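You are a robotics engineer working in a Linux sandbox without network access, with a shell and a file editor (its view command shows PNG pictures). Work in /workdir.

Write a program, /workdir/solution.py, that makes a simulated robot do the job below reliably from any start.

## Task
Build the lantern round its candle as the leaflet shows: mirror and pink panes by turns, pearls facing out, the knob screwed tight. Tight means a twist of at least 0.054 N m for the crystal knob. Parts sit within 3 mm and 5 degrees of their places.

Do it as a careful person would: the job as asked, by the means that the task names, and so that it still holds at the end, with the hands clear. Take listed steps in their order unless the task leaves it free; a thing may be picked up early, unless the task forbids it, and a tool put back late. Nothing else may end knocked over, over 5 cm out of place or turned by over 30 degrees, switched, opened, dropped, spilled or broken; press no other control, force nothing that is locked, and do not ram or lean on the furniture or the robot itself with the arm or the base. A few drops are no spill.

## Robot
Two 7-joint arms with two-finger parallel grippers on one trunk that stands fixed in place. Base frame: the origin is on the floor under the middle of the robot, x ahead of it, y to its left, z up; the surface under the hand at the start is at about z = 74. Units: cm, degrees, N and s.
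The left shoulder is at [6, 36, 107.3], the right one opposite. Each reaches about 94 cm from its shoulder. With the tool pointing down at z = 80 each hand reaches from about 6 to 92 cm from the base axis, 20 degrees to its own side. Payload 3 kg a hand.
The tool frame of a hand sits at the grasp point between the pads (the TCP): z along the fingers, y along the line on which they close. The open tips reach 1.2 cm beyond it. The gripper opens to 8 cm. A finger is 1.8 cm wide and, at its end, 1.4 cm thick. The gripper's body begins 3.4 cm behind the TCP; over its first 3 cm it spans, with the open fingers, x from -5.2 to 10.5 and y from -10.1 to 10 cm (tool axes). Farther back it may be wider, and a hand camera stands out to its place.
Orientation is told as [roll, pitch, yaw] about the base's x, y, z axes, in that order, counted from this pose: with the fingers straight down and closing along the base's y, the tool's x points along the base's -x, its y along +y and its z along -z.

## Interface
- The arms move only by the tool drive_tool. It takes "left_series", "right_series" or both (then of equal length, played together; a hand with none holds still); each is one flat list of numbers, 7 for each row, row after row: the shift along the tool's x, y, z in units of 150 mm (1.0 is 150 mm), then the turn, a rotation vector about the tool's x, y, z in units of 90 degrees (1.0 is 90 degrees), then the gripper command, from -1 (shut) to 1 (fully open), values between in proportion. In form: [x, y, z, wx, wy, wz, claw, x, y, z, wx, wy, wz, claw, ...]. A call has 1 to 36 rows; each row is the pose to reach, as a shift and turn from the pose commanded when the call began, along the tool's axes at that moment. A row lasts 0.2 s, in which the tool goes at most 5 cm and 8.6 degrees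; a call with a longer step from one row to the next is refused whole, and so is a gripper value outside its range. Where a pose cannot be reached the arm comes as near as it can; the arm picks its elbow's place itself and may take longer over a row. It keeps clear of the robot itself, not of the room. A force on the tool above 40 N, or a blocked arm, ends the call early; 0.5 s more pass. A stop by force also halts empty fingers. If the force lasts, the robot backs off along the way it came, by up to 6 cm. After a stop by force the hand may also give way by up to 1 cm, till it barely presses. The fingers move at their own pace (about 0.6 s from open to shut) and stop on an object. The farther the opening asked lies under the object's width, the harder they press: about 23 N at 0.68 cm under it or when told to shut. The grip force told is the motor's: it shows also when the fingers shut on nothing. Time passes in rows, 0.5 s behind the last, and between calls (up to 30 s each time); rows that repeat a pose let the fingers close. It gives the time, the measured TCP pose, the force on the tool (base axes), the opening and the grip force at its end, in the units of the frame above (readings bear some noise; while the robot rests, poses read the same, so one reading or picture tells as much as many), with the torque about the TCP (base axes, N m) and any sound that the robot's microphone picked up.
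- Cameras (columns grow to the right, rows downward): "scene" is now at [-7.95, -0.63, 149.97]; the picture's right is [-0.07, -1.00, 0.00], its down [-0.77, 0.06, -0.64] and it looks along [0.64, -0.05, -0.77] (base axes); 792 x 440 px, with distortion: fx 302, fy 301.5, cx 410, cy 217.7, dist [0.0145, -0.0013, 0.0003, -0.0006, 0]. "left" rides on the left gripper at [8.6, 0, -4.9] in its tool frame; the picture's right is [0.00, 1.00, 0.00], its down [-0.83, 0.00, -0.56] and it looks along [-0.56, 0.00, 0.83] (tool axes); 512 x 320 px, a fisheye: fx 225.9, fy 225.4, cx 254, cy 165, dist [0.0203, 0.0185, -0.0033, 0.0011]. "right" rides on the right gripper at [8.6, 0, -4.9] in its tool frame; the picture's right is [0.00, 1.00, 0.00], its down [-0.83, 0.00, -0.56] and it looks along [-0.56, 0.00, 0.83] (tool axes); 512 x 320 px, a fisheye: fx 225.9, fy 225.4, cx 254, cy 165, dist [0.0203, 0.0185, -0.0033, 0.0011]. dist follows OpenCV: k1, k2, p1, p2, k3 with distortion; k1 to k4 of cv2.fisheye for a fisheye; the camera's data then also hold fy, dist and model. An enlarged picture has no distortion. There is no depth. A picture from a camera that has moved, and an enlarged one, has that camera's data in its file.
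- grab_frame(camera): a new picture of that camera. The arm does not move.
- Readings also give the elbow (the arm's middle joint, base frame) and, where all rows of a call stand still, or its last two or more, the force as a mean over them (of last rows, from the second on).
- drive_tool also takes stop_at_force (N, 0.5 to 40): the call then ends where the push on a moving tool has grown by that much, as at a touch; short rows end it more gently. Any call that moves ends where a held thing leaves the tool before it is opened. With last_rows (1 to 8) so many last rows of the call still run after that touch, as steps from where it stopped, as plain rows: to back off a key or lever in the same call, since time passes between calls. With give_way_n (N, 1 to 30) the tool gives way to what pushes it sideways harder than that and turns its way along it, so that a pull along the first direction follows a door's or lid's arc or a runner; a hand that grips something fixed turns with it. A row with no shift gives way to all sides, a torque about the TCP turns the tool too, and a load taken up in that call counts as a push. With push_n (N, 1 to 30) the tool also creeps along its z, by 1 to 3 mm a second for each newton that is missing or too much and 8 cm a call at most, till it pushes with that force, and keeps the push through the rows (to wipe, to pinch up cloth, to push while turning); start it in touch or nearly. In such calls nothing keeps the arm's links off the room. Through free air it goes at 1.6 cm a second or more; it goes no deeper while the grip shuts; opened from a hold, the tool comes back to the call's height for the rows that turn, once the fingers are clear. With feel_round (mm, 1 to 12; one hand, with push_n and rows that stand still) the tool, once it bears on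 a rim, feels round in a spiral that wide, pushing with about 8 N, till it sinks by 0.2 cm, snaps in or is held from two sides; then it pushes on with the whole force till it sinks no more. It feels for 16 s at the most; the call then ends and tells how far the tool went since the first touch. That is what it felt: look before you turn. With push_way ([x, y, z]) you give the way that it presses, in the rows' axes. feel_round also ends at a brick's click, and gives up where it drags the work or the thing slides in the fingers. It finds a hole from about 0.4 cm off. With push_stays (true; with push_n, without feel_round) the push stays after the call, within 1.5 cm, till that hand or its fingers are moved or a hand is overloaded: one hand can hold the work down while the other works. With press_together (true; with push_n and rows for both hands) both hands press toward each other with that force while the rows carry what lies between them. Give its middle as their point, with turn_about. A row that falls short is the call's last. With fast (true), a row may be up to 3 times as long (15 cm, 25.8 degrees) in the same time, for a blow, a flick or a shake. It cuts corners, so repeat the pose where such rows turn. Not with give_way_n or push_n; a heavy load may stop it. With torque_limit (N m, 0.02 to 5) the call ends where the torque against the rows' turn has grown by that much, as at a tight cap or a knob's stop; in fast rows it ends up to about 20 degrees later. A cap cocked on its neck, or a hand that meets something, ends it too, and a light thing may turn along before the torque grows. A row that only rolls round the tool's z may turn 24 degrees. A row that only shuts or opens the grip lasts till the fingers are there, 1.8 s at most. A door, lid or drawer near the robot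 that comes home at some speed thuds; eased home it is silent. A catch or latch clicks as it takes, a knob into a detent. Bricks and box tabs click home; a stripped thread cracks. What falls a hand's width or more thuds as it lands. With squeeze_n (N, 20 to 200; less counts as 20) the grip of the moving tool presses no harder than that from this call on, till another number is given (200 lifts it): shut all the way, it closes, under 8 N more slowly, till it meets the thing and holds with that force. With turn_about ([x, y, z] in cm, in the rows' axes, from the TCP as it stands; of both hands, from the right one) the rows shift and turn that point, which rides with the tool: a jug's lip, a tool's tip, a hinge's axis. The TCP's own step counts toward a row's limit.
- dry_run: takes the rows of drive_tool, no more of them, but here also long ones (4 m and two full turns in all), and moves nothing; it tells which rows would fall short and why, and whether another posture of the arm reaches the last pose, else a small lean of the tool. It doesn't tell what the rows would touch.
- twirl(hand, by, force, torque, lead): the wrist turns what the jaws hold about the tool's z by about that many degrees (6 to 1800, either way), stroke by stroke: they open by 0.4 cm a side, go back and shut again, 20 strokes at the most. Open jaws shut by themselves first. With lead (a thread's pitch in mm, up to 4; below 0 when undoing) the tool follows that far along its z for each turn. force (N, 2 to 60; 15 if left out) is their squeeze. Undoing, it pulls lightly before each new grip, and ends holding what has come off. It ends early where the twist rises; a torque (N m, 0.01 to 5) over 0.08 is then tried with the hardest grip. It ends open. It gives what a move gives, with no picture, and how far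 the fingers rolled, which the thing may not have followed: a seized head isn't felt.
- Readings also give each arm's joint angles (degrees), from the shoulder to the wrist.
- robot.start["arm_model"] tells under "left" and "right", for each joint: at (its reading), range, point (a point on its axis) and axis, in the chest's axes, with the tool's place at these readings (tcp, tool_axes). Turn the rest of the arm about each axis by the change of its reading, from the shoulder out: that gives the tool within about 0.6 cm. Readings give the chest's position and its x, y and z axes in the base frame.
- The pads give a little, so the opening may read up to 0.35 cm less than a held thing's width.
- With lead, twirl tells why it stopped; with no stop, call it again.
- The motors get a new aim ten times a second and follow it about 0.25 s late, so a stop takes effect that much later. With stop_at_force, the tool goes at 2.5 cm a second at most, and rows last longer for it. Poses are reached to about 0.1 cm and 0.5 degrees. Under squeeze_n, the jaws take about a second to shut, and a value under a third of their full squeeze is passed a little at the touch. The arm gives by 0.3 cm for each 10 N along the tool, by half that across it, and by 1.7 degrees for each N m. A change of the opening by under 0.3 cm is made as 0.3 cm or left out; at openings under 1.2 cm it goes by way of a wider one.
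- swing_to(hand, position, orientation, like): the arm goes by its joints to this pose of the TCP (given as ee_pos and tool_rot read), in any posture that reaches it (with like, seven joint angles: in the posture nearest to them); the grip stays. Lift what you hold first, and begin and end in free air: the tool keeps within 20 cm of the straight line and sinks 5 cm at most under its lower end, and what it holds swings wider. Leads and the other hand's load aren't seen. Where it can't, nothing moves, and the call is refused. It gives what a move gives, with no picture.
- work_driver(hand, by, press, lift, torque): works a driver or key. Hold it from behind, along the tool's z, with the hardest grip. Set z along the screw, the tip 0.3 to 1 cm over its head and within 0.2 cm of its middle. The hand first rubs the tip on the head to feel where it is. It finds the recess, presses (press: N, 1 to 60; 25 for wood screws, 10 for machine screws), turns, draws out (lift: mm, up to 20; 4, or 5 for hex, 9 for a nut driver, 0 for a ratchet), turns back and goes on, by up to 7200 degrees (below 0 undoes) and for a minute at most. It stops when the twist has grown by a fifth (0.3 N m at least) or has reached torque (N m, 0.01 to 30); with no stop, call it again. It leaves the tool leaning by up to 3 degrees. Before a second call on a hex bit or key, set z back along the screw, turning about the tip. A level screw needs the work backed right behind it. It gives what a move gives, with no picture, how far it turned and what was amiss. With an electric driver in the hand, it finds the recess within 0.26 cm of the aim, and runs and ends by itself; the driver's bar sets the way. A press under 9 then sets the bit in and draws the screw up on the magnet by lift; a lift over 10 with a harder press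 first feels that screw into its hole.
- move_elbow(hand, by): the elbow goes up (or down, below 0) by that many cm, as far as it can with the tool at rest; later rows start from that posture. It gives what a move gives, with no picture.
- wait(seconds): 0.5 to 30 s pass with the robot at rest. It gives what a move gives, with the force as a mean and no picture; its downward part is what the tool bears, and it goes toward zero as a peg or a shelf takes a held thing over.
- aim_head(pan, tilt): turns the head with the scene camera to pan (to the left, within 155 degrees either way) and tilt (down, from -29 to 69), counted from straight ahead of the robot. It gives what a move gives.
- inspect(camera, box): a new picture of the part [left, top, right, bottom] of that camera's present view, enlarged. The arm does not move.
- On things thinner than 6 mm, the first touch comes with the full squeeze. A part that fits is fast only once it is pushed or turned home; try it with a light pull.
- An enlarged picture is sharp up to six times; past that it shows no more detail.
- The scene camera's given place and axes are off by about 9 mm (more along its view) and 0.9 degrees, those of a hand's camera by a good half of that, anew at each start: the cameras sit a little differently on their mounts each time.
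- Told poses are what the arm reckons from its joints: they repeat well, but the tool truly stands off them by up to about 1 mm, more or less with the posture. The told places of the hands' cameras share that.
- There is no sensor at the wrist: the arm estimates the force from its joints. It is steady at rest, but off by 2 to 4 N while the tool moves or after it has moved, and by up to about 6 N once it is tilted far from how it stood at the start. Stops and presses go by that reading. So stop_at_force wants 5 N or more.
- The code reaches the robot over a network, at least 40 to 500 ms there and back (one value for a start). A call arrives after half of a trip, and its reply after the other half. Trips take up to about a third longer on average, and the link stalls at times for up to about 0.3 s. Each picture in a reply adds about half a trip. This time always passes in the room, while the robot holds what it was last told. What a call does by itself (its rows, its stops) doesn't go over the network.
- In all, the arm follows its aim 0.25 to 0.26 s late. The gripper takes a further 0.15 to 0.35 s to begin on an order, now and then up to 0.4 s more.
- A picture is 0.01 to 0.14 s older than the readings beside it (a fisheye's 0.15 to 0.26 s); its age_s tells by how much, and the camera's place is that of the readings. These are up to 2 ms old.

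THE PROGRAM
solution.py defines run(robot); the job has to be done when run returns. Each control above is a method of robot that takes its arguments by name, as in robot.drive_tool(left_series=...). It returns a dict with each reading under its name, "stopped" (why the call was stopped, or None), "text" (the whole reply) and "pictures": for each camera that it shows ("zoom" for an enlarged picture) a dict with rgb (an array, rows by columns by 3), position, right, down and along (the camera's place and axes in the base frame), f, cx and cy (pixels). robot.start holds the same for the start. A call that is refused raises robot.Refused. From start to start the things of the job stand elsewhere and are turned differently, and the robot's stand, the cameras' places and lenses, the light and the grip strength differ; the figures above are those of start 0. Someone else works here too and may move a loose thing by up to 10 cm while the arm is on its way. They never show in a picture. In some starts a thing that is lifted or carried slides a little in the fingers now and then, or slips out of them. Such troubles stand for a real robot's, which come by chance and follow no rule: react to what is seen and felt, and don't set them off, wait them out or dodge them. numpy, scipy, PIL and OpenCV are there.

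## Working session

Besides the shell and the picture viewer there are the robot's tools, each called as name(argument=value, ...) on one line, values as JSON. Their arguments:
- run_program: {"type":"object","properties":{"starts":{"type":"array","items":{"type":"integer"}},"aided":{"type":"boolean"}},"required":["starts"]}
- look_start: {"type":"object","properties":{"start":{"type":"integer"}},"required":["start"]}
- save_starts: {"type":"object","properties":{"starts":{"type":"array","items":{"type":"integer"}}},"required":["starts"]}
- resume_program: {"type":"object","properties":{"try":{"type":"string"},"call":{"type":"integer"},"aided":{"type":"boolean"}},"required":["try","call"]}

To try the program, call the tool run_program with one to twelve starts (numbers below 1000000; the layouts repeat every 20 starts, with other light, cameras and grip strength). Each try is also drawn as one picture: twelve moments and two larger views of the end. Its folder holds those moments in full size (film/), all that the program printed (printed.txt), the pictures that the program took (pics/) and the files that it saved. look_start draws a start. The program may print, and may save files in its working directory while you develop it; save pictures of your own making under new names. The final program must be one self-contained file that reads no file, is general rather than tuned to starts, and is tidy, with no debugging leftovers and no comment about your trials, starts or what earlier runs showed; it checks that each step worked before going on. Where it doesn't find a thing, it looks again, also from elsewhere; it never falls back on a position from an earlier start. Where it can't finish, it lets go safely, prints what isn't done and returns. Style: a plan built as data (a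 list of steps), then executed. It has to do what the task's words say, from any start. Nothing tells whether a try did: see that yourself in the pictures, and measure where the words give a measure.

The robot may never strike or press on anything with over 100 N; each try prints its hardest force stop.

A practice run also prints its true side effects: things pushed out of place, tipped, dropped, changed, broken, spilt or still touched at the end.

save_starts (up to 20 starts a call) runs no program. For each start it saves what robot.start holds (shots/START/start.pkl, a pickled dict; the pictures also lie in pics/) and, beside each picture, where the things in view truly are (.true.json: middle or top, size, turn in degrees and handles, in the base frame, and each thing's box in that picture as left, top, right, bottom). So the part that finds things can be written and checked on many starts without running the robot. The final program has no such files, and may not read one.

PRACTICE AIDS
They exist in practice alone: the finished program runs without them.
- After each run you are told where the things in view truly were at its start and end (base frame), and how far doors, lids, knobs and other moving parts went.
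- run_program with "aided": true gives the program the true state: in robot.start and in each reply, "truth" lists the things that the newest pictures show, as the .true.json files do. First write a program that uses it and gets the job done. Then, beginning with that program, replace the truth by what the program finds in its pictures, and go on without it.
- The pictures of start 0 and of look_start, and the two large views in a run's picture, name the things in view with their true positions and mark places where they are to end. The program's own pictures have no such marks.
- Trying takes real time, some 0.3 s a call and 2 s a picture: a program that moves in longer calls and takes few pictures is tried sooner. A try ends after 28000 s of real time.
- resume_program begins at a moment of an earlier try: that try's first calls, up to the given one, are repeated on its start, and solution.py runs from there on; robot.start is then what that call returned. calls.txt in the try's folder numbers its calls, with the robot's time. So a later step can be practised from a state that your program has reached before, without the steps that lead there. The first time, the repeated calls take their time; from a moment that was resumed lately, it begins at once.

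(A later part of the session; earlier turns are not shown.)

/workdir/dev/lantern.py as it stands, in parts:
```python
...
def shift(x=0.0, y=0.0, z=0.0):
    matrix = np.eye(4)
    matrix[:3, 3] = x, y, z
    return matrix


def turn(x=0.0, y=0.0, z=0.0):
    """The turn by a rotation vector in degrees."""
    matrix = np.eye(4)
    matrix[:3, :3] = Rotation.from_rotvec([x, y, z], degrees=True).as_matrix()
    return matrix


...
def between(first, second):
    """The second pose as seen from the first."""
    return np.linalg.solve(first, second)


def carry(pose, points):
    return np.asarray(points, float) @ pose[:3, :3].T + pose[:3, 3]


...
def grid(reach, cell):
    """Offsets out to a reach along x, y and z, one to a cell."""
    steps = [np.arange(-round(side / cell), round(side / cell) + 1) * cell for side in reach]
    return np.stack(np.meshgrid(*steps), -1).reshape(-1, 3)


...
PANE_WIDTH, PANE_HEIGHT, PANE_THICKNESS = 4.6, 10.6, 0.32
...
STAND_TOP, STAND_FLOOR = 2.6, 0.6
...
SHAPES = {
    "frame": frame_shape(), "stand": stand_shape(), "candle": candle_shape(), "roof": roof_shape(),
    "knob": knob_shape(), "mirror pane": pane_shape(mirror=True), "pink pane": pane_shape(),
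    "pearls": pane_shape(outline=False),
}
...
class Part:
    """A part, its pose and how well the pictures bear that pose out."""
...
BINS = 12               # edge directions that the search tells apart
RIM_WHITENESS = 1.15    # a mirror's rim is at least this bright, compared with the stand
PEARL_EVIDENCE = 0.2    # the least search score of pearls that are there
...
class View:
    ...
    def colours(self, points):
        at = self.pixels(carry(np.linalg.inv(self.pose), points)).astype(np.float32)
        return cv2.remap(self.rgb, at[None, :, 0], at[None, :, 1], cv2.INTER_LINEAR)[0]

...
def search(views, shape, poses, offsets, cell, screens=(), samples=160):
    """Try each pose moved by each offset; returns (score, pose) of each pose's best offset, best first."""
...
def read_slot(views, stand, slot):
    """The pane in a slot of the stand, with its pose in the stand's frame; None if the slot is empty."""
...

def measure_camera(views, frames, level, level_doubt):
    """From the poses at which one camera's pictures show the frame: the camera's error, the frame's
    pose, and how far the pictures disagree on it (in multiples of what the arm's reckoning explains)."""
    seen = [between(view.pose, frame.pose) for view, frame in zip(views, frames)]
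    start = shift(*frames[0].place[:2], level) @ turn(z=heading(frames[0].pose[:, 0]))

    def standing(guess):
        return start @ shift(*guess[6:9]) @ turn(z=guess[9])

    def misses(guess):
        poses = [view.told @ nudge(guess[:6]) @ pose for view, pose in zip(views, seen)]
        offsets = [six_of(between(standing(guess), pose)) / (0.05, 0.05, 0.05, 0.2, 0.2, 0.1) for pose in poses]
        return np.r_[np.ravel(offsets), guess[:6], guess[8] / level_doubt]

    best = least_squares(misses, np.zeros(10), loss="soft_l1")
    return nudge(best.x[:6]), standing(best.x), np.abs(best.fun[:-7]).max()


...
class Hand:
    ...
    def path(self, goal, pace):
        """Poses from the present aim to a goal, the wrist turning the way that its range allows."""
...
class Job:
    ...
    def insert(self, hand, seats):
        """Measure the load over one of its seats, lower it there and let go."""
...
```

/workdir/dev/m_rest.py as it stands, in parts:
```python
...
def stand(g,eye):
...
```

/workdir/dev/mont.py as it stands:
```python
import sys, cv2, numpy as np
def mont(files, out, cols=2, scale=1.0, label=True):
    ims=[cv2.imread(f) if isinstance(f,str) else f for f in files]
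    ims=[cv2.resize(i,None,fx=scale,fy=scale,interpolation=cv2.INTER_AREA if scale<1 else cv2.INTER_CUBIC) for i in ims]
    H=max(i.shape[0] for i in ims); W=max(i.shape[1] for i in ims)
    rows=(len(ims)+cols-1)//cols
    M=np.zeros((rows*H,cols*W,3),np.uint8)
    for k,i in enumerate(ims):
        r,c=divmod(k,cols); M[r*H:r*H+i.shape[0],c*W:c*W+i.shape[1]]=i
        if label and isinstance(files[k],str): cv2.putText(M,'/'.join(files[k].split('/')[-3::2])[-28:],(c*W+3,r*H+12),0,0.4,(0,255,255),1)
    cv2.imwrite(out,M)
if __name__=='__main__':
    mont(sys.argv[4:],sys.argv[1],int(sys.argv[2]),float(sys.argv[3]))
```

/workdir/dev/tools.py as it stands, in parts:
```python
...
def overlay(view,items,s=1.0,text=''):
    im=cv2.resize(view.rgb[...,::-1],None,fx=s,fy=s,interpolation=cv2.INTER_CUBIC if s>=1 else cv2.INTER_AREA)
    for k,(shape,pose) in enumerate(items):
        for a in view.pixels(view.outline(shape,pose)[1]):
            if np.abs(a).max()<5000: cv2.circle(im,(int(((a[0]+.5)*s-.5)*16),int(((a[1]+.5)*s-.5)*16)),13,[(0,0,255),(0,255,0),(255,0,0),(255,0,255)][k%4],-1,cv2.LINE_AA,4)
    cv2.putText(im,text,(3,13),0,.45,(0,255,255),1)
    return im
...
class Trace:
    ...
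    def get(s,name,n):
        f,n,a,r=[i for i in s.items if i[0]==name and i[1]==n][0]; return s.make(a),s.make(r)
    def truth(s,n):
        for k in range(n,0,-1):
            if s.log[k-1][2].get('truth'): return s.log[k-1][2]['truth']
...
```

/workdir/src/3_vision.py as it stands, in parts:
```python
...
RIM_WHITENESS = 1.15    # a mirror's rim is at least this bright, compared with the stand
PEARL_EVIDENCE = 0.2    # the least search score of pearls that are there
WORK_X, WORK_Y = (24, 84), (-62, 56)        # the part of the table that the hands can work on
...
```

```bash
cd /workdir && cat dev/slots.py; cat dev/tools.py; cat dev/trace.py; cat dev/ed.py; ls runs | tail -30; cat build.sh
```

```text
import sys,os; sys.path.insert(0,'/workdir/dev')
from tools import *
import lantern
from multiprocessing import Pool
def one(d):
    T=Trace(os.path.basename(d)); out=[]; cache={}
    for f,n,a,r in T.items:
        if f!='read_slot': continue
        if n not in cache: cache[n]=T.make(a)
        views,stand,_=cache[n]; slot=a[2]
        p=lantern.read_slot(views,stand,slot)
        at=carry(stand.pose,(*slot,5.9)); tr=[o for o in T.truth(n) if o['name'] in('mirror pane','pink pane') and np.linalg.norm(o['centre']-at)<1.5]
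        sc=[]
        for yaw in (0,180):
            pose=stand.pose@shift(*slot,5.9)@turn(z=yaw); v=min(views,key=lambda v:between(pose,v.pose)[1,3])
            sc.append(search([v],SHAPES['pearls'],[pose],grid((.1,.1,0),.1),.1)[0][0])
        rim=carry(stand.pose@shift(*slot,5.9),np.linspace(-2,2,15)[:,None]*X+5.3*Z); wood=carry(stand.pose,np.linspace(-8,8,17)[:,None]*Y+STAND_TOP*Z)
        w=np.median([v.colours(rim).min(1)/np.median(v.colours(wood).mean(1)) for v in views])
        ok=(p is None and not tr) or (p and tr and p.kind==tr[0]['name'] and abs(wrap(heading((stand.pose@p.pose)[:,0])-tr[0]['yaw']))<20)
        out.append((tr[0]['name'] if tr else 'empty',max(sc),abs(sc[0]-sc[1]),w,bool(ok),f'{os.path.basename(d)}:{n}:{slot}'))
    return out
with Pool(2) as P: R=sum(P.map(one,sorted(d for p in sys.argv[1].split(',') for d in glob.glob(f'/workdir/runs/{p}*') if os.path.exists(d+'/trace.pkl'))),[])
for k in ('mirror pane','pink pane','empty'):
    r=[x for x in R if x[0]==k]; A=np.array([x[1:4] for x in r])
    if r: print(k,len(r),'min',A.min(0),'max',A.max(0),'bad',[x for x in r if not x[4]])
import sys,pickle,glob,time; sys.path.insert(0,'/workdir/dev')
import numpy as np, cv2
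from lantern import *
from mont import mont
np.set_printoptions(precision=2,suppress=True,linewidth=170)
def load(run):
    d=glob.glob(f'/workdir/runs/{run}*')[0]
    start,log=pickle.load(open(d+'/log.pkl','rb'))
    for n,kw,r in log:
        for p in r['pictures'].values(): p['rgb']=cv2.imdecode(p['rgb'],1)
    return start,log
def overlay(view,items,s=1.0,text=''):
    im=cv2.resize(view.rgb[...,::-1],None,fx=s,fy=s,interpolation=cv2.INTER_CUBIC if s>=1 else cv2.INTER_AREA)
    for k,(shape,pose) in enumerate(items):
        for a in view.pixels(view.outline(shape,pose)[1]):
            if np.abs(a).max()<5000: cv2.circle(im,(int(((a[0]+.5)*s-.5)*16),int(((a[1]+.5)*s-.5)*16)),13,[(0,0,255),(0,255,0),(255,0,0),(255,0,255)][k%4],-1,cv2.LINE_AA,4)
    cv2.putText(im,text,(3,13),0,.45,(0,255,255),1)
    return im
def tpose(truth,name):
    o=[o for o in truth if name in o['name']][0]; return o

class Trace:
    def __init__(s,run):
        s.dir=glob.glob(f'/workdir/runs/{run}*')[0]
        s.start,s.log=pickle.load(open(s.dir+'/log.pkl','rb')); s.items=pickle.load(open(s.dir+'/trace.pkl','rb'))
    def pic(s,n):
        p=dict(s.log[n-1][2]['pictures']['zoom']); p['rgb']=cv2.imdecode(p['rgb'],1); return p
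    def make(s,o,cams=None):
        cams={} if cams is None else cams
        if isinstance(o,dict) and o.get('t')=='View':
            if o['name'] not in cams:
                c=cams[o['name']]=Camera(o['name'],s.start['pictures'][o['name']]); c.error=o['error'].copy(); c.doubt=o['doubt']
            v=View(s.pic(o['n']),cams[o['name']],o['screens']); v.n=o['n']; return v
        if isinstance(o,dict) and o.get('t')=='Camera':
            c=cams[o['name']]=Camera(o['name'],s.start['pictures'][o['name']]); c.error=o['error'].copy(); return c
        if isinstance(o,dict) and o.get('t')=='Part': return Part(o['kind'],o['pose'].copy(),o['doubt'],s.make(o['riders']),o['share'],o['count'])
        if isinstance(o,(list,tuple)): return type(o)(s.make(x,cams) for x in o)
        return o
    def calls(s,name): return [n for f,n,a,r in s.items if f==name]
    def get(s,name,n):
        f,n,a,r=[i for i in s.items if i[0]==name and i[1]==n][0]; return s.make(a),s.make(r)
    def truth(s,n):
        for k in range(n,0,-1):
            if s.log[k-1][2].get('truth'): return s.log[k-1][2]['truth']
_src=open('/workdir/dev/trace.py').read(); exec(_src[_src.index('_NAMES ='):_src.index('def _say')])
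def say(p,truth):
    e=_err(p,truth); return f'{p.kind} {p.share:.2f}/{p.count}'+(f' err {e[0][0]:.2f} {e[0][1]:.2f} {e[0][2]:.2f} yaw {e[1]:.1f} tilt {e[2]:.1f}/{e[3]}' if e else '')
err=_err


# ================= development trace
_TRACE, _DEPTH = [], [0]
def _plain(o):
    if isinstance(o, View): return dict(t='View', n=o.n, error=o.camera.error.copy(), doubt=o.camera.doubt, name=o.camera.name, screens=o.screens)
    if isinstance(o, Part): return dict(t='Part', kind=o.kind, pose=o.pose.copy(), doubt=o.doubt, riders=_plain(o.riders), share=o.share, count=o.count)
    if isinstance(o, Camera): return dict(t='Camera', name=o.name, error=o.error.copy())
    if isinstance(o, (list, tuple)): return type(o)(_plain(x) for x in o)
    return o
_vi = View.__init__
def _view_init(self, *a, **k):
    _vi(self, *a, **k); self.n = PROXY.n
View.__init__ = _view_init
_NAMES = {'frame': 'lantern frame', 'stand': 'pane stand', 'candle': 'pillar candle', 'roof': 'lantern roof', 'knob': 'crystal knob', 'mirror pane': 'mirror pane', 'pink pane': 'pink pane'}
_MID = {'frame': (0, 0, 5), 'stand': (0, 0, 1.3), 'candle': (0, 0, 4.35), 'roof': (0, 0, 1.05), 'knob': (0, 0, -0.49), 'mirror pane': (0, -0.19, 0), 'pink pane': (0, -0.19, 0)}
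def _err(p, truth):
    c = [o for o in truth or () if o['name'] == _NAMES[p.kind]]
    if not c: return None
    m = carry(p.pose, _MID[p.kind]); o = min(c, key=lambda o: np.linalg.norm(m - o['centre']))
    yaw = heading(p.pose[:, 0]) - o['yaw']
    if p.kind == 'knob': yaw = heading(p.pose[:, 2]) - o['yaw'] - 180 if o['tilt'] > 45 else 0
    yaw = 0 if p.kind == 'candle' else wrap(yaw, {'frame': 60, 'roof': 60, 'stand': 180}.get(p.kind, 360))
    return m - o['centre'], yaw, tilt_of(p.pose), o['tilt']
def _say(p):
    if p is None: return 'None'
    s = f'{p.kind} {p.share:.2f}/{p.count}'
    e = _err(p, PROXY.truth)
    return s + (f' err {e[0][0]:.2f} {e[0][1]:.2f} {e[0][2]:.2f} yaw {e[1]:.1f} tilt {e[2]:.1f}/{e[3]}' if e else f' at {p.place}')
def _traced(name):
    f = globals()[name]
    def g(*a, **k):
        if _DEPTH[0]: return f(*a, **k)
        args = _plain(a); _DEPTH[0] += 1; t0 = _time.process_time()
        try: r = f(*a, **k)
        finally: _DEPTH[0] -= 1
        _TRACE.append((name, PROXY.n, args, _plain(r)))
        if name == 'scan': text = a[1] + ' ' + ' '.join(f'{s:.2f}@{p[0, 3]:.0f},{p[1, 3]:.0f}' for s, p in sorted(r, key=lambda i: -i[0])[:3])
        elif name == 'read_slot': text = f'{a[2]} ' + (_say(r.carried(a[1].pose)) if r else 'empty')
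        elif name == 'measure_camera': text = f'{six_of(r[0])} {_say(Part("frame", r[1]))} discord {r[2]:.1f}'
        else: text = ' | '.join(_say(p) for p in (r if isinstance(r, list) else [r]))
        print(f'   [{PROXY.n}] {name} {_time.process_time() - t0:.1f}s: {text}')
        return r
    globals()[name] = g
for _n in ('scan', 'identify', 'home_in', 'fit_pair', 'read_slot', 'measure_camera'): _traced(_n)
_feel = Hand.feel
def _feel2(self, goal, enough, **k):
    n = PROXY.n; r = _feel(self, goal, enough, **k)
    print(f'   [{PROXY.n}] feel {self.side} x{PROXY.n - n} short {r:.2f} (enough {enough:.2f}) at {place_of(self.tool)} t {self.link.readings["time_s"]}'); return r
Hand.feel = _feel2
def sub(path, old, new, count=1):
    s=open(path).read(); assert s.count(old)>=1,(path,old[:60]); open(path,'w').write(s.replace(old,new,count))
def cut(path, a, b, new):
    s=open(path).read(); i=s.index(a); j=s.index(b,i) if b else len(s); open(path,'w').write(s[:i]+new+s[j:])
G,S,V,R,J=['/workdir/src/'+n for n in ('1_geometry.py','2_shapes.py','3_vision.py','4_robot.py','5_job.py')]
015_start50
015_start52
015_start53
015_start55
015_start57
015_start58
015_start59
015_start60
016_start61
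016_start62
016_start63
016_start64
016_start65
016_start66
016_start67
016_start68
016_start69
016_start70
017_start71
017_start72
017_start73
017_start74
017_start75
017_start76
017_start77
017_start78
017_start79
017_start80
017_start81
017_start82
#!/bin/bash
# ./build.sh            -> final solution.py ;  ./build.sh dev [extra.py] -> with logging hook
cd /workdir
cat src/*.py > dev/lantern.py
if [ "$1" = dev ]; then cat dev/lantern.py $2 dev/hook.py > solution.py; else cp dev/lantern.py solution.py; fi
python3 -m py_compile solution.py && wc -l solution.py
```

```bash
cd /workdir && cat dev/mock.py dev/cheat.py; cat dev/summary.py; cat dev/x_drop.py; cat dev/seats.py
```

```text
"""Kinematic stand-in with wireframe pictures, for testing the program's logic."""
import sys, os, pickle, importlib.util, numpy as np, cv2
spec=importlib.util.spec_from_file_location('sol','/workdir/solution.py'); S=importlib.util.module_from_spec(spec); sys.modules['sol']=S; spec.loader.exec_module(S)
from sol import *
inv=np.linalg.inv
class Mock:
    class Refused(Exception): pass
    def __init__(s,k,events=()):
        st=pickle.load(open(f'/workdir/shots/{k}/start.pkl','rb')); s.st=st; s.events=dict(events); s.grips=0
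        import json,glob
        T=json.load(open(glob.glob(f'/workdir/shots/{k}/pics/*scene*.true.json')[0])); T={o['name']:o for o in T['things']}
        at=lambda n,z:shift(*T[n]['centre'][:2],z)@turn(z=T[n]['yaw'])
        s.parts=[Part('frame',at('lantern frame',74)),Part('stand',at('pane stand',74)),Part('candle',at('pillar candle',75)),Part('roof',at('lantern roof',77.8))]
        s.parts.append(Part('knob',at('crystal knob',76.3)@turn(z=180)@turn(y=80) if T['crystal knob']['tilt']>45 else at('crystal knob',77.35)))
        for x,y in STAND_SLOTS: s.parts.append(Part('mirror pane' if x<0 else 'pink pane',s.parts[1].pose@shift(x,y,5.9)))
        s.tool={};s.mount={};s.open={};s.held={};s.err={}
        rng=np.random.default_rng(k); s.rng=rng
        for h in ('left','right'):
            p=shift(*st[h+'_ee_pos']); p[:3,:3]=Rotation.from_euler('xyz',st[h+'_tool_rot'],degrees=True).as_matrix(); s.tool[h]=p@FINGERS_DOWN
            s.mount[h]=between(s.tool[h],camera_pose(st['pictures'][h])); s.open[h]=8.; s.held[h]=None; s.err[h]=nudge(rng.normal(size=6)*.35)
        s.err['scene']=nudge(rng.normal(size=6)*.5); s.turned=0
        s.start=dict(st,truth=s.truth())
    def truth(s):
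        out=[]
        for p in s.parts:
            out.append(dict(name=S._NAMES[p.kind],centre=carry(p.pose,S._MID[p.kind]),tilt=round(tilt_of(p.pose)),yaw=heading(p.pose[:,2])+180 if tilt_of(p.pose)>45 else heading(p.pose[:,0])))
        return out
    def reply(s,stopped=None):
        r=dict(stopped=stopped,text='',time_s=0,pictures={},truth=s.truth())
        for h,sg in (('left',1),('right',-1)):
            t=s.tool[h]; r[h+'_ee_pos']=place_of(t); r[h+'_tool_rot']=Rotation.from_matrix((t@FINGERS_DOWN)[:3,:3]).as_euler('xyz',degrees=True)
            r[h+'_opening']=s.open[h]; r[h+'_finger_force']=30 if s.held[h] else 0
            easy=heading(place_of(t)-[6,36*sg,0])-45*sg
            r[h+'_joint angles']=[0]*6+[-45+sg*wrap(yaw_and_lean(t)[0]-easy)]
        return r
    def rest(s,p):
        F=s.parts[0]; d=span(p.place,F.place)
        if d<7: return 74+{'candle':1.2,'roof':12,'knob':18.95}.get(p.kind,6.5)
        return {'candle':75,'roof':77.8,'knob':77.35 if tilt_of(p.pose)<45 else 76.3}.get(p.kind,79.9)
    def settle(s,p):
        if p.kind=='knob' and tilt_of(p.pose)<20: p.pose=shift(*p.place)
        p.pose=placed(p.pose,[*p.place[:2],min(p.place[2],s.rest(p))])
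    def drive_tool(s,stop_at_force=None,torque_limit=None,**kw):
        (key,rows),=[(k,v) for k,v in kw.items() if 'series' in k]; h=key.split('_')[0]; rows=np.array(rows).reshape(-1,7); t0=s.tool[h]
        assert len(rows)<=36 and np.abs(rows[:,6]).max()<=1
        if torque_limit and s.turned>2100: return s.reply('the torque grew by the amount asked')
        for row in rows:
            t=t0@nudge(row[:6]*[15,15,15,90,90,90]); step=six_of(between(s.tool[h],t))
            assert np.linalg.norm(step[:3])<=5.001 and np.linalg.norm(step[3:])<=8.6,step
            s.tool[h]=t; gap=(row[6]+1)*4
            if s.held[h] and gap>s.open[h]: s.settle(s.held[h][0]); s.held[h]=None
            if not s.held[h]:
                s.open[h]=gap
                if gap==0:
                    for p in s.parts[2:]:
                        if np.linalg.norm(carry(p.pose,place_of(HANDLING[p.kind].grips[0]))-place_of(t))<1:
                            s.held[h]=[p,between(t,p.pose)]; s.open[h]=HANDLING[p.kind].width-.06; s.grips+=1
            if s.held[h]:
                p,rel=s.held[h]; p.pose=t@rel
                ev=s.events.get(s.grips)
                if ev=='slide' and p.place[2]>s.rest(p)+1.5: s.held[h][1]=between(t,shift(z=-1.5)@p.pose); del s.events[s.grips]
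                if ev=='slip' and p.place[2]>s.rest(p)+1.2: s.held[h]=None; s.open[h]=0; s.settle(p); del s.events[s.grips]; return s.reply('the held thing left the tool')
                if ev=='frame' and p.place[2]>s.rest(p)+2:
                    D=shift(-5,4)@shift(*s.parts[0].place)@turn(z=12)@shift(*-s.parts[0].place); del s.events[s.grips]
                    for q in [q for q in s.parts if q is not p and span(q.place,s.parts[0].place)<7]: q.pose=D@q.pose
                under=s.rest(p)-p.place[2]
                if stop_at_force and under>0:
                    s.tool[h]=shift(z=under)@t; p.pose=shift(z=under)@p.pose; return s.reply('the force changed by as much as was asked')
        return s.reply()
    def wait(s,seconds): return s.reply()
    def aim_head(s,pan,tilt): return s.reply()
    def swing_to(s,hand,position,orientation,like=None):
        p=shift(*position); p[:3,:3]=Rotation.from_euler('xyz',orientation,degrees=True).as_matrix(); s.tool[hand]=p@FINGERS_DOWN; return s.reply()
    def grab_frame(s,camera): return dict(stopped=None,text='',pictures={camera:s.st['pictures'][camera]})
    def twirl(s,hand,by,force,torque,lead):
        go=min(900,2150-s.turned); s.turned+=go; k=s.parts[4]; k.pose=shift(z=-go/3600)@k.pose; s.open[hand]=4.1; s.held[hand]=None
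        return dict(s.reply('the twist at the wrist rose to the torque asked for' if go<900 else None),**{'fingers rolled':go})
    def inspect(s,camera,box):
        L=s.st['pictures'][camera]; told=camera_pose(L) if camera=='scene' else s.tool[camera]@s.mount[camera]
        px=np.array([(x,y) for x in (box[0],box[2]) for y in (box[1],box[3])],float); u=(px-[L['cx'],L['cy']])/L['f']
        if camera!='scene': r=np.linalg.norm(u,axis=1,keepdims=True); u=u/r*np.tan(np.minimum(r,1.2))
        W=792 if camera=='scene' else 512; lo,hi=u.min(0),u.max(0); f=W/(hi-lo).max(); size=np.ceil((hi-lo)*f).astype(int)
        pic=dict(rgb=np.zeros((size[1],size[0],3),np.uint8),position=place_of(told),right=told[:3,0],down=told[:3,1],along=told[:3,2],f=f,cx=-lo[0]*f,cy=-lo[1]*f)
        cam=Camera(camera,L); cam.error=s.err[camera]; v=View.__new__(View); S._vi(v,pic,cam,[x for h in s.tool for x in carry_solids(s.tool[h],gripper_solids(s.open[h]))])
        im=np.full((size[1],size[0]),120.,np.float32); yy,xx=np.mgrid[-4:5,-4:5]
        for p in s.parts:
            rows,pts,nor=v.outline(p.shape,p.pose,solids_of(q for q in s.parts if q is not p))
            for a,n,c in zip(v.pixels(pts),nor,rows[:,6]):
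                i=a.round().astype(int)
                if (i>4).all() and (i<size-5).all():
                    dx,dy=xx+i[0]-a[0],yy+i[1]-a[1]; d=dx*n[0]+dy*n[1]; t=dx*n[1]-dy*n[0]
                    im[i[1]-4:i[1]+5,i[0]-4:i[0]+5]+=(c or 1)*25*np.tanh(d*1.5)*np.exp(-(d/3.5)**2-(t/3.5)**2)
        pic['rgb']=np.clip(im[...,None]+s.rng.normal(size=(*im.shape,3)),0,255).astype(np.uint8)
        return dict(stopped=None,text='',pictures={'zoom':pic},truth=s.truth())
if __name__=='__main__':
    os.makedirs('/tmp/mock'+sys.argv[1],exist_ok=True); os.chdir('/tmp/mock'+sys.argv[1])
    m=Mock(int(sys.argv[1]),[(int(e.split(':')[0]),e.split(':')[1]) for e in sys.argv[2:]]); S.run(m)
    for p in m.parts[2:]: print(p.kind,six_of(between(m.parts[0].pose,p.pose)))
_read_slot = read_slot
def read_slot(views, stand, slot):
    _read_slot(views, stand, slot)
    at = carry(stand.pose, (*slot, 5.9))
    for o in PROXY.truth:
        if o['name'] in ('mirror pane', 'pink pane') and np.linalg.norm(o['centre'] - at) < 1.5:
            return Part(o['name'], shift(*slot, 5.9) @ turn(z=0 if abs(wrap(o['yaw'] - heading(stand.pose[:, 0]))) < 90 else 180))
"""Margins over a set of runs: python3 dev/summary.py 014"""
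import sys,re,glob,collections,numpy as np
np.set_printoptions(precision=2,suppress=True,linewidth=170)
S=collections.defaultdict(list)
pat=re.compile(r'([a-z ]+?) (\d\.\d\d)/(\d+) err (\S+) (\S+) (\S+) yaw (\S+) tilt (\S+)/(\S+)')
for pre in sys.argv[1:]:
  for f in sorted(glob.glob(f'/workdir/runs/{pre}*/out.txt')):
    run=f.split('/')[-2].replace('_start','/'); stage='hover'
    for l in open(f):
        if l.startswith('Done'): stage='hover'; fitted=False
        elif not l.startswith('   ['): print(run,l.strip()[:150]); stage='hover'
        m=re.match(r'   \[(\d+)\] (\w+) ',l)
        if not m: continue
        n,fn=m.groups(); P=[(p[0].strip(),*map(float,p[1:])) for p in pat.findall(l.split(': ',1)[-1])]
        if fn=='fit_pair' and len(P)==2:
            a,p=P
            if p[0]=='frame': a,p=p,a
            rel=np.subtract(p[3:6],a[3:6]); S[('pair',p[0],stage)].append((p[1],a[1],np.hypot(*rel[:2]),abs(rel[2]),abs(p[7]-p[8]),f'{run}:{n}'))
        elif fn=='feel' and 'enough 0.30' not in l and 'enough 0.50' not in l: stage='seat'
        elif fn in('identify','home_in') and P:
            p=P[0]; S[(fn,p[0],'')].append((p[1],p[1],np.hypot(*p[3:5]),abs(p[5]),abs(p[7]-p[8]),f'{run}:{n}'))
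for k,v in sorted(S.items()):
    A=np.array([r[:5] for r in v]); w=lambda i,s:v[int(np.argmax(s*A[:,i]))][5]
    print(f'{" ".join(k):26s} n{len(v):3d} share {A[:,0].min():.2f} ({w(0,-1)}) base {A[:,1].min():.2f} xy {np.median(A[:,2]):.2f}/{A[:,2].max():.2f} ({w(2,1)}) z {np.median(A[:,3]):.2f}/{A[:,3].max():.2f} ({w(3,1)}) tilt {np.median(A[:,4]):.1f}/{A[:,4].max():.1f}')


# ================= experiment: let panes fall on their usual way and record where they come to rest
def _drop(job, kind, side):
    rng = np.random.default_rng(int(abs(job.frame.place[0]) * 1000) + side)
    if 'stand' not in job.things: job.read_stand()
    seat = turn(z=30 + 60 * side) @ shift(GROOVE, 0, FLOOR + PANE_HEIGHT / 2) @ turn(z=90)
    before = [o for o in PROXY.truth if o['name'] == kind]
    upright = lambda p: any(o['tilt'] < 5 and np.linalg.norm(o['centre'] - p.place) < 1 for o in before)
    hand = job.take([p for p in job.things['stand'].cargo() if p.kind == kind and upright(p)], [job.frame.pose @ seat], guide=job.things['stand'])
    goal = lifted(job.frame.pose @ seat @ np.linalg.inv(hand.load.pose), job.cruise)
    if rng.random() < 0.55:
        hand.move(lifted(hand.aim, job.cruise), leeway=5); poses = hand.path(goal, 4.0); k = rng.integers(len(poses)); phase = 'cross'
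    else:
        poses = hand.path(lifted(hand.aim, job.cruise), 4.0); k = rng.integers(len(poses)); phase = 'rise'
    poses = (poses + poses[-1:] * 3)[:min(k + 4, 20)]; k = min(k, 16)
    kw = hand.series(poses); rows = np.array(kw[hand.side + '_series']).reshape(-1, 7); rows[k:, 6] = -0.72
    hand.link.call('drive_tool', **{hand.side + '_series': [float(x) for x in rows.ravel()]})
    hand.gap = 1.1; hand.load = None; hand.aim = hand.tool; at = place_of(hand.tool)
    hand.move(lifted(hand.aim, job.cruise + 2), leeway=5, rest=4)
    now = [o for o in PROXY.truth if o['name'] == kind]
    o = max(now, key=lambda o: min(np.linalg.norm(np.array(o['centre']) - b['centre']) for b in before))
    S = job.things['stand']
    print('DROP', phase, k, len(poses), 'from', at, kind, o['centre'], 'yaw', o['yaw'], 'tilt', o['tilt'], 'in stand', carry(np.linalg.inv(S.pose), o['centre']), 'frame dist %.1f' % span(o['centre'], job.frame.place), o)
    guess = Part(kind, shift(*o['centre']) @ turn(x=90))
    views = [job.look_from(hand, guess, t, margin=m) for t, m in ((70, AROUND), (70, 6), (-20, 6))]
    _TRACE.append(('drop', PROXY.n, _plain((views, list(job.things.values()), job.level, at)), o))
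PLAN = PLAN[:3] + [PLAN[4], PLAN[7], Step('drop', _drop, ('mirror pane', 3), 1), Step('drop', _drop, ('pink pane', 2), 1), Step('drop', _drop, ('mirror pane', 5), 1), Step('drop', _drop, ('pink pane', 4), 1)]
import sys,os; sys.path.insert(0,'/workdir/dev')
from tools import *
import lantern
from multiprocessing import Pool
def one(d):
    T=Trace(os.path.basename(d)); out=[]; prev=None
    for f,n,a,r in T.items:
        if f!='fit_pair' or 'pane' not in a[2]['kind']: continue
        if a[2]['doubt'][2]!=0.8: prev=(n,a); continue
        seat=between(a[1]['pose'],a[2]['pose'])
        for tag,(m,b) in (('full',(n,a)),)+((('empty',prev),) if prev else ()):
            views,anchor,_=T.make(b)
            part=Part(a[2]['kind'],anchor.pose@seat,(0.1,0.03,0.8,0,0,0))
            base,p=fit_pair(views,anchor,part)
            off=six_of(between(base.pose@seat,p.pose))
            sc=[search([v],SHAPES['pearls'],[p.pose],grid((.1,.1,.1),.1),.1,base.solids())[0][0] for v in views[1:]]
            whole=search(views[1:],p.shape,[p.pose],np.zeros((1,3)),.1,base.solids())[0][0]
            face=between(p.pose,views[2].pose)[1,3]<0
            out.append((tag,p.kind,p.share,np.linalg.norm(off[:3]),*sc,whole,face,f'{os.path.basename(d)}:{m}'))
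        prev=None
    return out
with Pool(2) as P: R=sum(P.map(one,sorted(d for p in sys.argv[1].split(',') for d in glob.glob(f'/workdir/runs/{p}*') if os.path.exists(d+'/trace.pkl'))),[])
pickle.dump(R,open('/tmp/seats.pkl','wb'))
for k in ('mirror pane','pink pane'):
  for tag in ('full','empty'):
   for face in (True,False):
    r=[x for x in R if x[0]==tag and x[1]==k and x[7]==face]; A=np.array([x[2:7] for x in r])
    if r: print(k,tag,face,len(r),'min',A.min(0),'med',np.median(A,0),'max',A.max(0), r[A[:,0].argmin()][-1] if tag=='full' else r[A[:,0].argmax()][-1])
```

```bash
cd /workdir && python3 - <<'E'
import sys; sys.path.insert(0,'dev'); from ed import *
cut(V,'def read_slot(','def measure_camera(','''def read_slot(views, stand, slot):
    """The pane in a slot of the stand, with its pose in the stand's frame; None if the slot is empty."""
    def pearliness(pose):
        view = min(views, key=lambda view: between(stand.pose @ pose, view.pose)[1, 3])
        return search([view], SHAPES["pearls"], [stand.pose @ pose], grid((0.1, 0.1, 0), 0.1), 0.1)[0][0]

    def brightness(view, y, z):
        return view.colours(carry(stand.pose @ pose, np.linspace((-2, y, z), (2, y, z), 15))).min(1) + 1.0

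    pose = max((shift(*slot, STAND_FLOOR + PANE_HEIGHT / 2) @ turn(z=yaw) for yaw in (0, 180)), key=pearliness)
    wood = carry(stand.pose, np.linspace((0, -8, STAND_TOP), (0, 8, STAND_TOP), 17))
    over_wood, over_border = [], []
    for view in views:
        face = np.sign(between(stand.pose @ pose, view.pose)[1, 3]) * PANE_THICKNESS / 2
        rim = brightness(view, 0, PANE_HEIGHT / 2)
        over_wood.append(rim / np.median(view.colours(wood).mean(1)))
        over_border.append(np.median(rim / brightness(view, face, PANE_HEIGHT / 2 - 0.32)))
    if np.median(over_wood) > 1 and max(over_border) > RIM_CONTRAST:
        return Part("mirror pane", pose)
    return Part("pink pane", pose) if pearliness(pose) > PEARL_EVIDENCE else None


''')
sub(V,'RIM_WHITENESS = 1.15    # a mirror\'s rim is at least this bright, compared with the stand','RIM_CONTRAST = 1.25     # a mirror\'s rim is brighter than the stand, and this much brighter than its own border')
E
./build.sh dev dev/trace.py; time python3 dev/slots.py 014,015,016,017
```

```text
1487 solution.py
mirror pane 129 min [0.09 0.09 1.11] max [0.45 0.41 1.61] bad []
pink pane 181 min [0.16 0.11 0.36] max [0.58 0.48 0.98] bad [('pink pane', np.float64(0.1598234474658966), np.float64(0.10889733210206032), np.float64(0.76171875), False, '014_start44:116:(-4, 6)'), ('pink pane', np.float64(0.19480328261852264), np.float64(0.1349094696342945), np.float64(0.6462346760070052), False, '014_start44:351:(-4, 6)')]
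empty 140 min [0.02 0.   0.1 ] max [0.25 0.24 0.87] bad [('empty', np.float64(0.22910882532596588), np.float64(0.21448216028511524), np.float64(0.7243243243243244), False, '014_start44:297:(4, 6)'), ('empty', np.float64(0.22494587302207947), np.float64(0.21192733570933342), np.float64(0.7162629757785467), False, '014_start44:315:(4, 6)'), ('empty', np.float64(0.21957267820835114), np.float64(0.20535167027264833), np.float64(0.7085427135678392), False, '014_start44:333:(4, 6)'), ('empty', np.float64(0.2257624864578247), np.float64(0.2108893245458603), np.float64(0.7145359019264448), False, '014_start44:351:(4, 6)'), ('empty', np.float64(0.22125697135925293), np.float64(0.20755204930901527), np.float64(0.7284991568296796), False, '014_start44:369:(4, 6)'), ('empty', np.float64(0.22140778601169586), np.float64(0.20620582904666662), np.float64(0.8641063515509602), False, '014_start45:287:(4, -6)'), ('empty', np.float64(0.2512388825416565), np.float64(0.23676294926553965), np.float64(0.8030075187969925), False, '014_start45:287:(4, 6)')]
real	0m18.797s
user	0m32.043s
sys	0m1.975s
```

```bash
cd /workdir && python3 dev/slots.py 015,016,017; cat > /tmp/a.py <<'E'
import sys; sys.path.insert(0,'/workdir/dev')
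from tools import *
ims=[]
for run,n in (('014_start44',351),('014_start45',287)):
    T=Trace(run); (views,stand,_),r=T.get('read_slot',n)
    print([ (o['name'],carry(np.linalg.inv(stand.pose),o['centre']),o['tilt']) for o in T.truth(n) if 'pane' in o['name']])
    for v in views: ims.append(overlay(v,[(SHAPES['pearls'],stand.pose@shift(4,6,5.9))],1.0,run))
mont(ims,'/workdir/m.png',3,1.0)
E
python3 /tmp/a.py
```

```text
mirror pane 108 min [0.14 0.12 1.11] max [0.45 0.41 1.61] bad []
pink pane 154 min [0.25 0.13 0.36] max [0.57 0.45 0.98] bad []
empty 110 min [0.02 0.   0.1 ] max [0.04 0.03 0.86] bad []
[('mirror pane', array([-20.26,   0.9 ,   6.49]), 0), ('pink pane', array([-24.01,   4.29,   6.49]), 0), ('mirror pane', array([-22.99,   9.21,   6.49]), 0), ('pink pane', array([-15.67,   2.5 ,   6.49]), 0), ('mirror pane', array([-14.52,   7.49,   6.49]), 0), ('pink pane', array([-3.93,  6.15,  5.89]), 0), ('pane stand', array([ 0.1 , -0.04,  1.29]), 0)]
[('mirror pane', array([-23.01,   5.  ,   6.48]), 0), ('pink pane', array([-27.36,   7.48,   6.48]), 0), ('mirror pane', array([-27.37,  12.44,   6.48]), 0), ('pink pane', array([-18.68,   7.48,   6.48]), 0), ('mirror pane', array([-18.65,  12.54,   6.48]), 0), ('pink pane', array([-3.98,  6.28,  5.88]), 0), ('pane stand', array([0.04, 0.13, 1.28]), 0)]
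```

View /workdir/m.png

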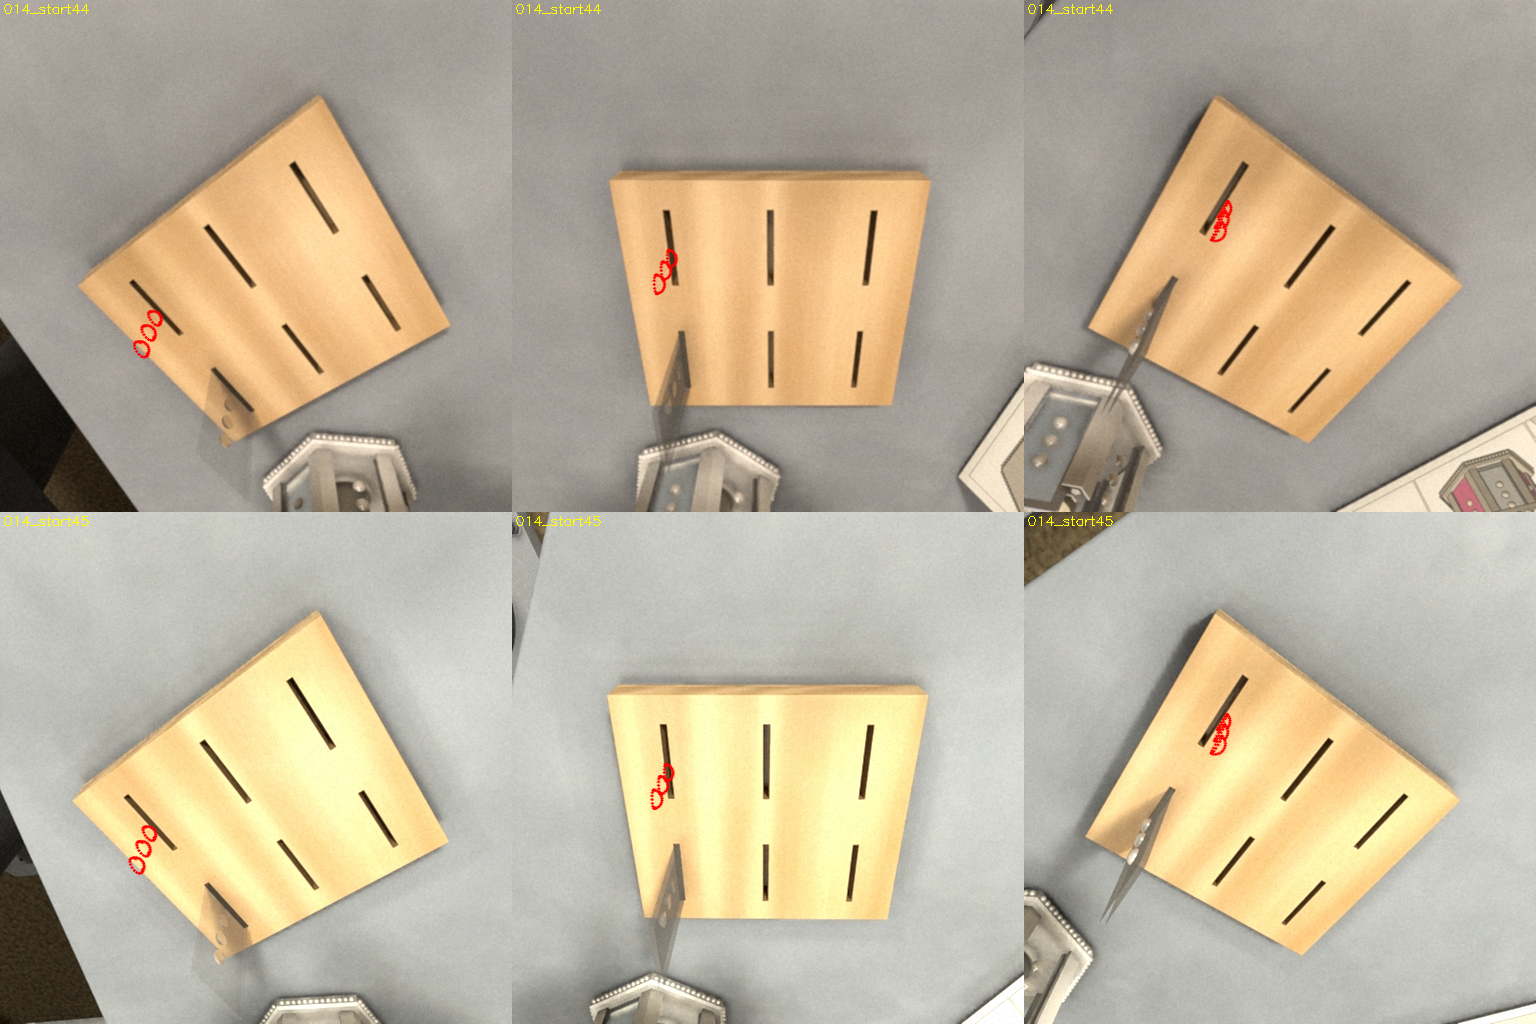

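```bash
cd /workdir && sed -i 's/^PEARL_EVIDENCE = 0.2    #/PEARL_EVIDENCE = 0.15   #/' src/3_vision.py; cat dev/slips.py; python3 dev/slips.py 012,013,014,015,017
```

```text
import sys,os; sys.path.insert(0,'/workdir/dev')
from tools import *
from track import toolpose
exp={'pillar candle':2.1,'mirror pane':4.3,'pink pane':4.3,'lantern roof':2.5,'crystal knob':.6}
picks=0
for d in sorted(x for p in sys.argv[1].split(',') for x in glob.glob(f'/workdir/runs/{p}*') if os.path.exists(x+'/log.pkl')):
    st,log=pickle.load(open(d+'/log.pkl','rb')); last=st; held={}; t0={}; out=[]
    for i,(n,kw,r) in enumerate(log):
        if 'left_ee_pos' not in r or not r.get('truth') or n=='twirl': continue
        tr=r['truth']
        for s in ('left','right'):
            t=toolpose(r,s); shut=r[s+'_finger_force']>8
            if shut and r[s+'_opening']>0.1:
                o=min([o for o in tr if o['name'] in exp],key=lambda o:np.linalg.norm(carry(np.linalg.inv(t),o['centre'])-[0,0,exp[o['name']]]))
                rel=carry(np.linalg.inv(t),o['centre'])
                if s not in held: t0[s]=(r['time_s'],t[2,3]); picks+=1
                elif held[s][0]==o['name'] and rel[2]-held[s][1][2]>0.2: out.append(f"  [{i+1}] slide {o['name']} {held[s][1][2]:.2f}->{rel[2]:.2f} dt {held[s][2]-t0[s][0]:.1f}..{r['time_s']-t0[s][0]:.1f} up {held[s][3]-t0[s][1]:.1f}..{t[2,3]-t0[s][1]:.1f}")
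                held[s]=(o['name'],rel,r['time_s'],t[2,3])
            elif s in held:
                if kw.get(s+'_series',[0]*7)[6]<-.99 or s+'_series' not in kw: out.append(f"  [{i+1}] LOST {held[s][0]} dt {held[s][2]-t0[s][0]:.1f}..{r['time_s']-t0[s][0]:.1f} up {held[s][3]-t0[s][1]:.1f}..{t[2,3]-t0[s][1]:.1f}")
                del held[s]
    if out: print(os.path.basename(d)); print('\n'.join(out[:12]))
print('picks',picks)
012_start25
  [33] LOST mirror pane dt 0.0..1.2 up 0.0..3.0
012_start26
  [71] LOST pink pane dt 0.0..1.0 up 0.0..3.1
012_start27
  [44] LOST mirror pane dt 0.0..1.1 up 0.0..3.0
  [64] slide pink pane 4.33->6.34 dt 0.0..1.0 up 0.0..3.0
013_start33
  [303] LOST pink pane dt 0.0..1.2 up 0.0..3.0
  [312] slide pink pane 4.98->5.22 dt 10.0..16.0 up -2.2..-14.2
014_start54
  [356] slide crystal knob 0.10->0.61 dt 1.2..2.9 up 2.9..21.2
015_start49
  [356] slide lantern roof 2.49->3.07 dt 2.5..5.0 up 16.7..17.2
015_start50
  [150] slide mirror pane 3.87->6.31 dt 1.0..2.2 up 3.0..14.4
  [151] LOST mirror pane dt 2.2..3.8 up 14.4..14.3
015_start52
  [157] LOST mirror pane dt 2.3..4.6 up 14.5..14.3
015_start58
  [353] slide lantern roof 2.56->3.10 dt 2.3..4.5 up 16.7..17.2
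  [363] slide lantern roof 3.13->3.53 dt 15.2..19.5 up 17.3..9.1
015_start59
  [216] slide pink pane 3.82->5.42 dt 0.0..1.1 up 0.0..2.9
  [218] slide pink pane 5.43->5.76 dt 2.3..7.0 up 14.4..14.1
015_start60
  [368] slide lantern roof 2.40->2.66 dt 1.1..2.6 up 3.0..16.6
  [378] slide lantern roof 2.60->3.13 dt 16.5..20.9 up 17.2..9.0
017_start71
  [183] slide mirror pane 3.70->6.28 dt 1.0..2.3 up 3.0..14.5
017_start80
  [316] slide lantern roof 2.60->3.05 dt 1.0..2.4 up 3.0..16.6
  [317] slide lantern roof 3.05->3.83 dt 2.4..4.3 up 16.6..17.2
017_start81
  [75] LOST pillar candle dt 1.7..3.1 up 3.0..15.4
  [144] slide mirror pane 3.70->6.00 dt 0.0..1.0 up 0.0..3.0
  [454] LOST crystal knob dt 0.9..1.7 up 3.0..5.9
017_start82
  [394] LOST crystal knob dt 1.0..1.9 up 3.0..5.9
picks 449
```

```bash
cd /workdir && sed -n '/Done: put the roof/,$p' runs/017_start81/out.txt | cut -c1-190 | head -70; cat dev/hook.py
```

```text
Done: put the roof on
   [413] scan 1.6s: knob 0.48@48,-32 0.44@49,-32 0.27@50,-16
   [419] identify 0.9s: knob 0.95/175 err -0.09 0.23 0.27 yaw -0.6 tilt 80.0/80
   [424] home_in 0.2s: knob 0.89/93 err -0.01 0.15 0.27 yaw -0.4 tilt 80.0/80
   [426] feel right x1 short 0.10 (enough 0.30) at [ 48.67 -31.84  77.36] t 588.6
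   [432] feel right x1 short 0.46 (enough 0.50) at [ 50.41 -22.82  77.29] t 597.4
   [439] scan 2.2s: knob 0.46@50,-23 0.45@50,-23 0.45@51,-23
   [445] identify 1.2s: knob 0.98/161 err -0.08 0.19 0.15 yaw 0.5 tilt 80.0/80
   [449] home_in 0.3s: knob 0.95/60 err -0.19 0.15 0.15 yaw -4.4 tilt 80.0/80
   [451] feel right x1 short 0.08 (enough 0.30) at [ 50.16 -22.56  76.91] t 628.8
   [455] stopped: stopped in row 1 (right hand): the held thing left the tool; the commanded pose is now the measured one
  set the knob on the stud: the right hand did not get to [ 51. -23.  83.]: stopped in row 1 (right hand): the held thing left the tool; the commanded pose is now the measured one
  the knob is not held as it should be
   [460] scan 2.6s: knob 0.36@57,-12 0.33@57,-13 0.33@56,-13
   [466] identify 1.2s: knob 0.98/175 err -0.02 0.14 0.16 yaw 93.3 tilt 80.0/80
   [470] home_in 0.3s: knob 0.96/83 err -0.00 0.14 0.16 yaw 92.6 tilt 80.0/80
   [474] feel right x3 short 1.60 (enough 0.30) at [ 57.13 -12.68  77.8 ] t 659.8
  set the knob on the stud: the fingers met something over the knob
   [478] scan 2.2s: knob 0.53@61,-3 0.50@57,-5 0.33@57,-13
   [485] identify 1.2s: knob 0.61/95 err -0.61 8.15 0.49 yaw 87.3 tilt 80.0/80
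   [490] scan 2.9s: knob 0.23@25,-48 0.22@25,-48 0.18@31,-61
   [491] scan 2.5s: knob 0.54@54,-7 0.44@67,-5 0.43@74,0
   [492] scan 2.5s: knob 0.30@46,26 0.27@50,16 0.26@58,23
   [495] scan 2.1s: knob 0.43@66,-3 0.38@57,-13 0.37@56,-13
   [502] identify 0.9s: knob 0.80/20 err 8.89 11.30 -0.03 yaw 74.8 tilt 80.0/80
   [505] stopped: stopped in row 4 (left hand): the force on the tool passed its limit at 56 N (the readings are from after the stop); the commanded pose is now the measured one
   [505] drive_tool: stops so far: 1, the hardest at 56 N
  set the knob on the stud: the left hand did not get to [66. -1. 81.]: stopped in row 4 (left hand): the force on the tool passed its limit at 56 N (the readings are from after the stop); t
   [506] drive_tool: stops so far: 1, the hardest at 56 N
   [507] drive_tool: stops so far: 1, the hardest at 56 N
   [508] wait: stops so far: 1, the hardest at 56 N
   [509] scan 1.6s: knob 0.38@62,-11 0.38@62,-11 0.38@71,-11
   [510] drive_tool: stops so far: 1, the hardest at 56 N
   [511] wait: stops so far: 1, the hardest at 56 N
   [512] wait: stops so far: 1, the hardest at 56 N
   [514] drive_tool: stops so far: 1, the hardest at 56 N
   [515] wait: stops so far: 1, the hardest at 56 N
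   [516] identify 0.9s: knob 0.19/112 err 7.49 0.74 1.08 yaw -116.5 tilt 80.0/80
   [517] drive_tool: stops so far: 1, the hardest at 56 N
   [518] wait: stops so far: 1, the hardest at 56 N
   [520] drive_tool: stops so far: 1, the hardest at 56 N
   [521] wait: stops so far: 1, the hardest at 56 N
   [522] identify 0.8s: knob 0.18/171 err 12.00 2.12 -0.16 yaw 75.3 tilt 80.0/80
   [523] drive_tool: stops so far: 1, the hardest at 56 N
   [524] drive_tool: stops so far: 1, the hardest at 56 N
   [525] aim_head: stops so far: 1, the hardest at 56 N
   [527] scan 1.6s: knob 0.22@25,-38 0.20@25,-39 0.18@46,-31
   [528] scan 1.5s: knob 0.50@66,-5 0.43@67,-5 0.42@72,-0
   [529] scan 1.5s: knob 0.29@46,26 0.27@50,16 0.26@58,23
   [530] drive_tool: stops so far: 1, the hardest at 56 N
   [531] wait: stops so far: 1, the hardest at 56 N
   [532] wait: stops so far: 1, the hardest at 56 N
   [533] scan 1.4s: knob 0.46@57,-13 0.46@63,-8 0.45@57,-12
   [534] drive_tool: stops so far: 1, the hardest at 56 N
   [535] wait: stops so far: 1, the hardest at 56 N
   [537] drive_tool: stops so far: 1, the hardest at 56 N
   [538] wait: stops so far: 1, the hardest at 56 N
   [539] identify 0.8s: knob 0.96/162 err -0.02 0.13 0.15 yaw 93.7 tilt 80.0/80
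   [540] drive_tool: stops so far: 1, the hardest at 56 N
   [541] drive_tool: stops so far: 1, the hardest at 56 N
   [542] wait: stops so far: 1, the hardest at 56 N
   [543] home_in 0.2s: knob 0.95/83 err 0.01 0.15 0.15 yaw 93.5 tilt 80.0/80
   [544] drive_tool: stops so far: 1, the hardest at 56 N
   [545] drive_tool: stops so far: 1, the hardest at 56 N
   [546] drive_tool: stops so far: 1, the hardest at 56 N
   [547] drive_tool: stops so far: 1, the hardest at 56 N
   [548] drive_tool: stops so far: 1, the hardest at 56 N
   [549] drive_tool: stops so far: 1, the hardest at 56 N
   [549] feel right x5 short 1.05 (enough 0.30) at [ 57.24 -12.82  77.2 ] t 785.7
  set the knob on the stud: the fingers met something over the knob


# ================= development hook
import pickle as _pickle, time as _time, traceback as _tb
_run = run
_LOG = []
class _Proxy:
    def __init__(s, r): s._r = r; s.start = r.start; s.Refused = r.Refused; s.n = 0; s.truth = r.start.get('truth')
    def __getattr__(s, name):
        f = getattr(s._r, name)
        def g(**kw):
            s.n += 1
            r = f(**kw)
            q = {k: v for k, v in r.items() if k != 'pictures'}
            q['pictures'] = {c: {k: (cv2.imencode('.png', v)[1] if k == 'rgb' else v) for k, v in p.items()} for c, p in r.get('pictures', {}).items()}
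            _LOG.append((name, kw, q))
            if r.get('truth'): s.truth = r['truth']
            if r.get('stopped') and 'as much as was asked' not in r['stopped']: print(f'   [{s.n}] stopped:', r['stopped'])
            extra = [l for l in r.get('text', '').split('\n') if l and not l.startswith(('time_s', 'left_', 'right_', 'chest', 'head pan', 'left joints allow', 'right joints allow', 'taken')) and 'an f, cx' not in l and 'mean' not in l and l != r.get('stopped')]
            if extra and name != 'dry_run': print(f'   [{s.n}] {name}:', ' | '.join(extra)[:400])
            return r
        return g
PROXY = None
def run(robot):
    global PROXY
    np.set_printoptions(precision=2, suppress=True, linewidth=170)
    PROXY = _Proxy(robot)
    import sys; _out = sys.stdout; sys.stdout = open('out.txt', 'w', buffering=1)
    try:
        _run(PROXY)
    except Exception:
        print(_tb.format_exc())
    finally:
        _pickle.dump((dict(robot.start), _LOG), open('log.pkl', 'wb')); _pickle.dump(globals().get('_TRACE'), open('trace.pkl', 'wb'))
```

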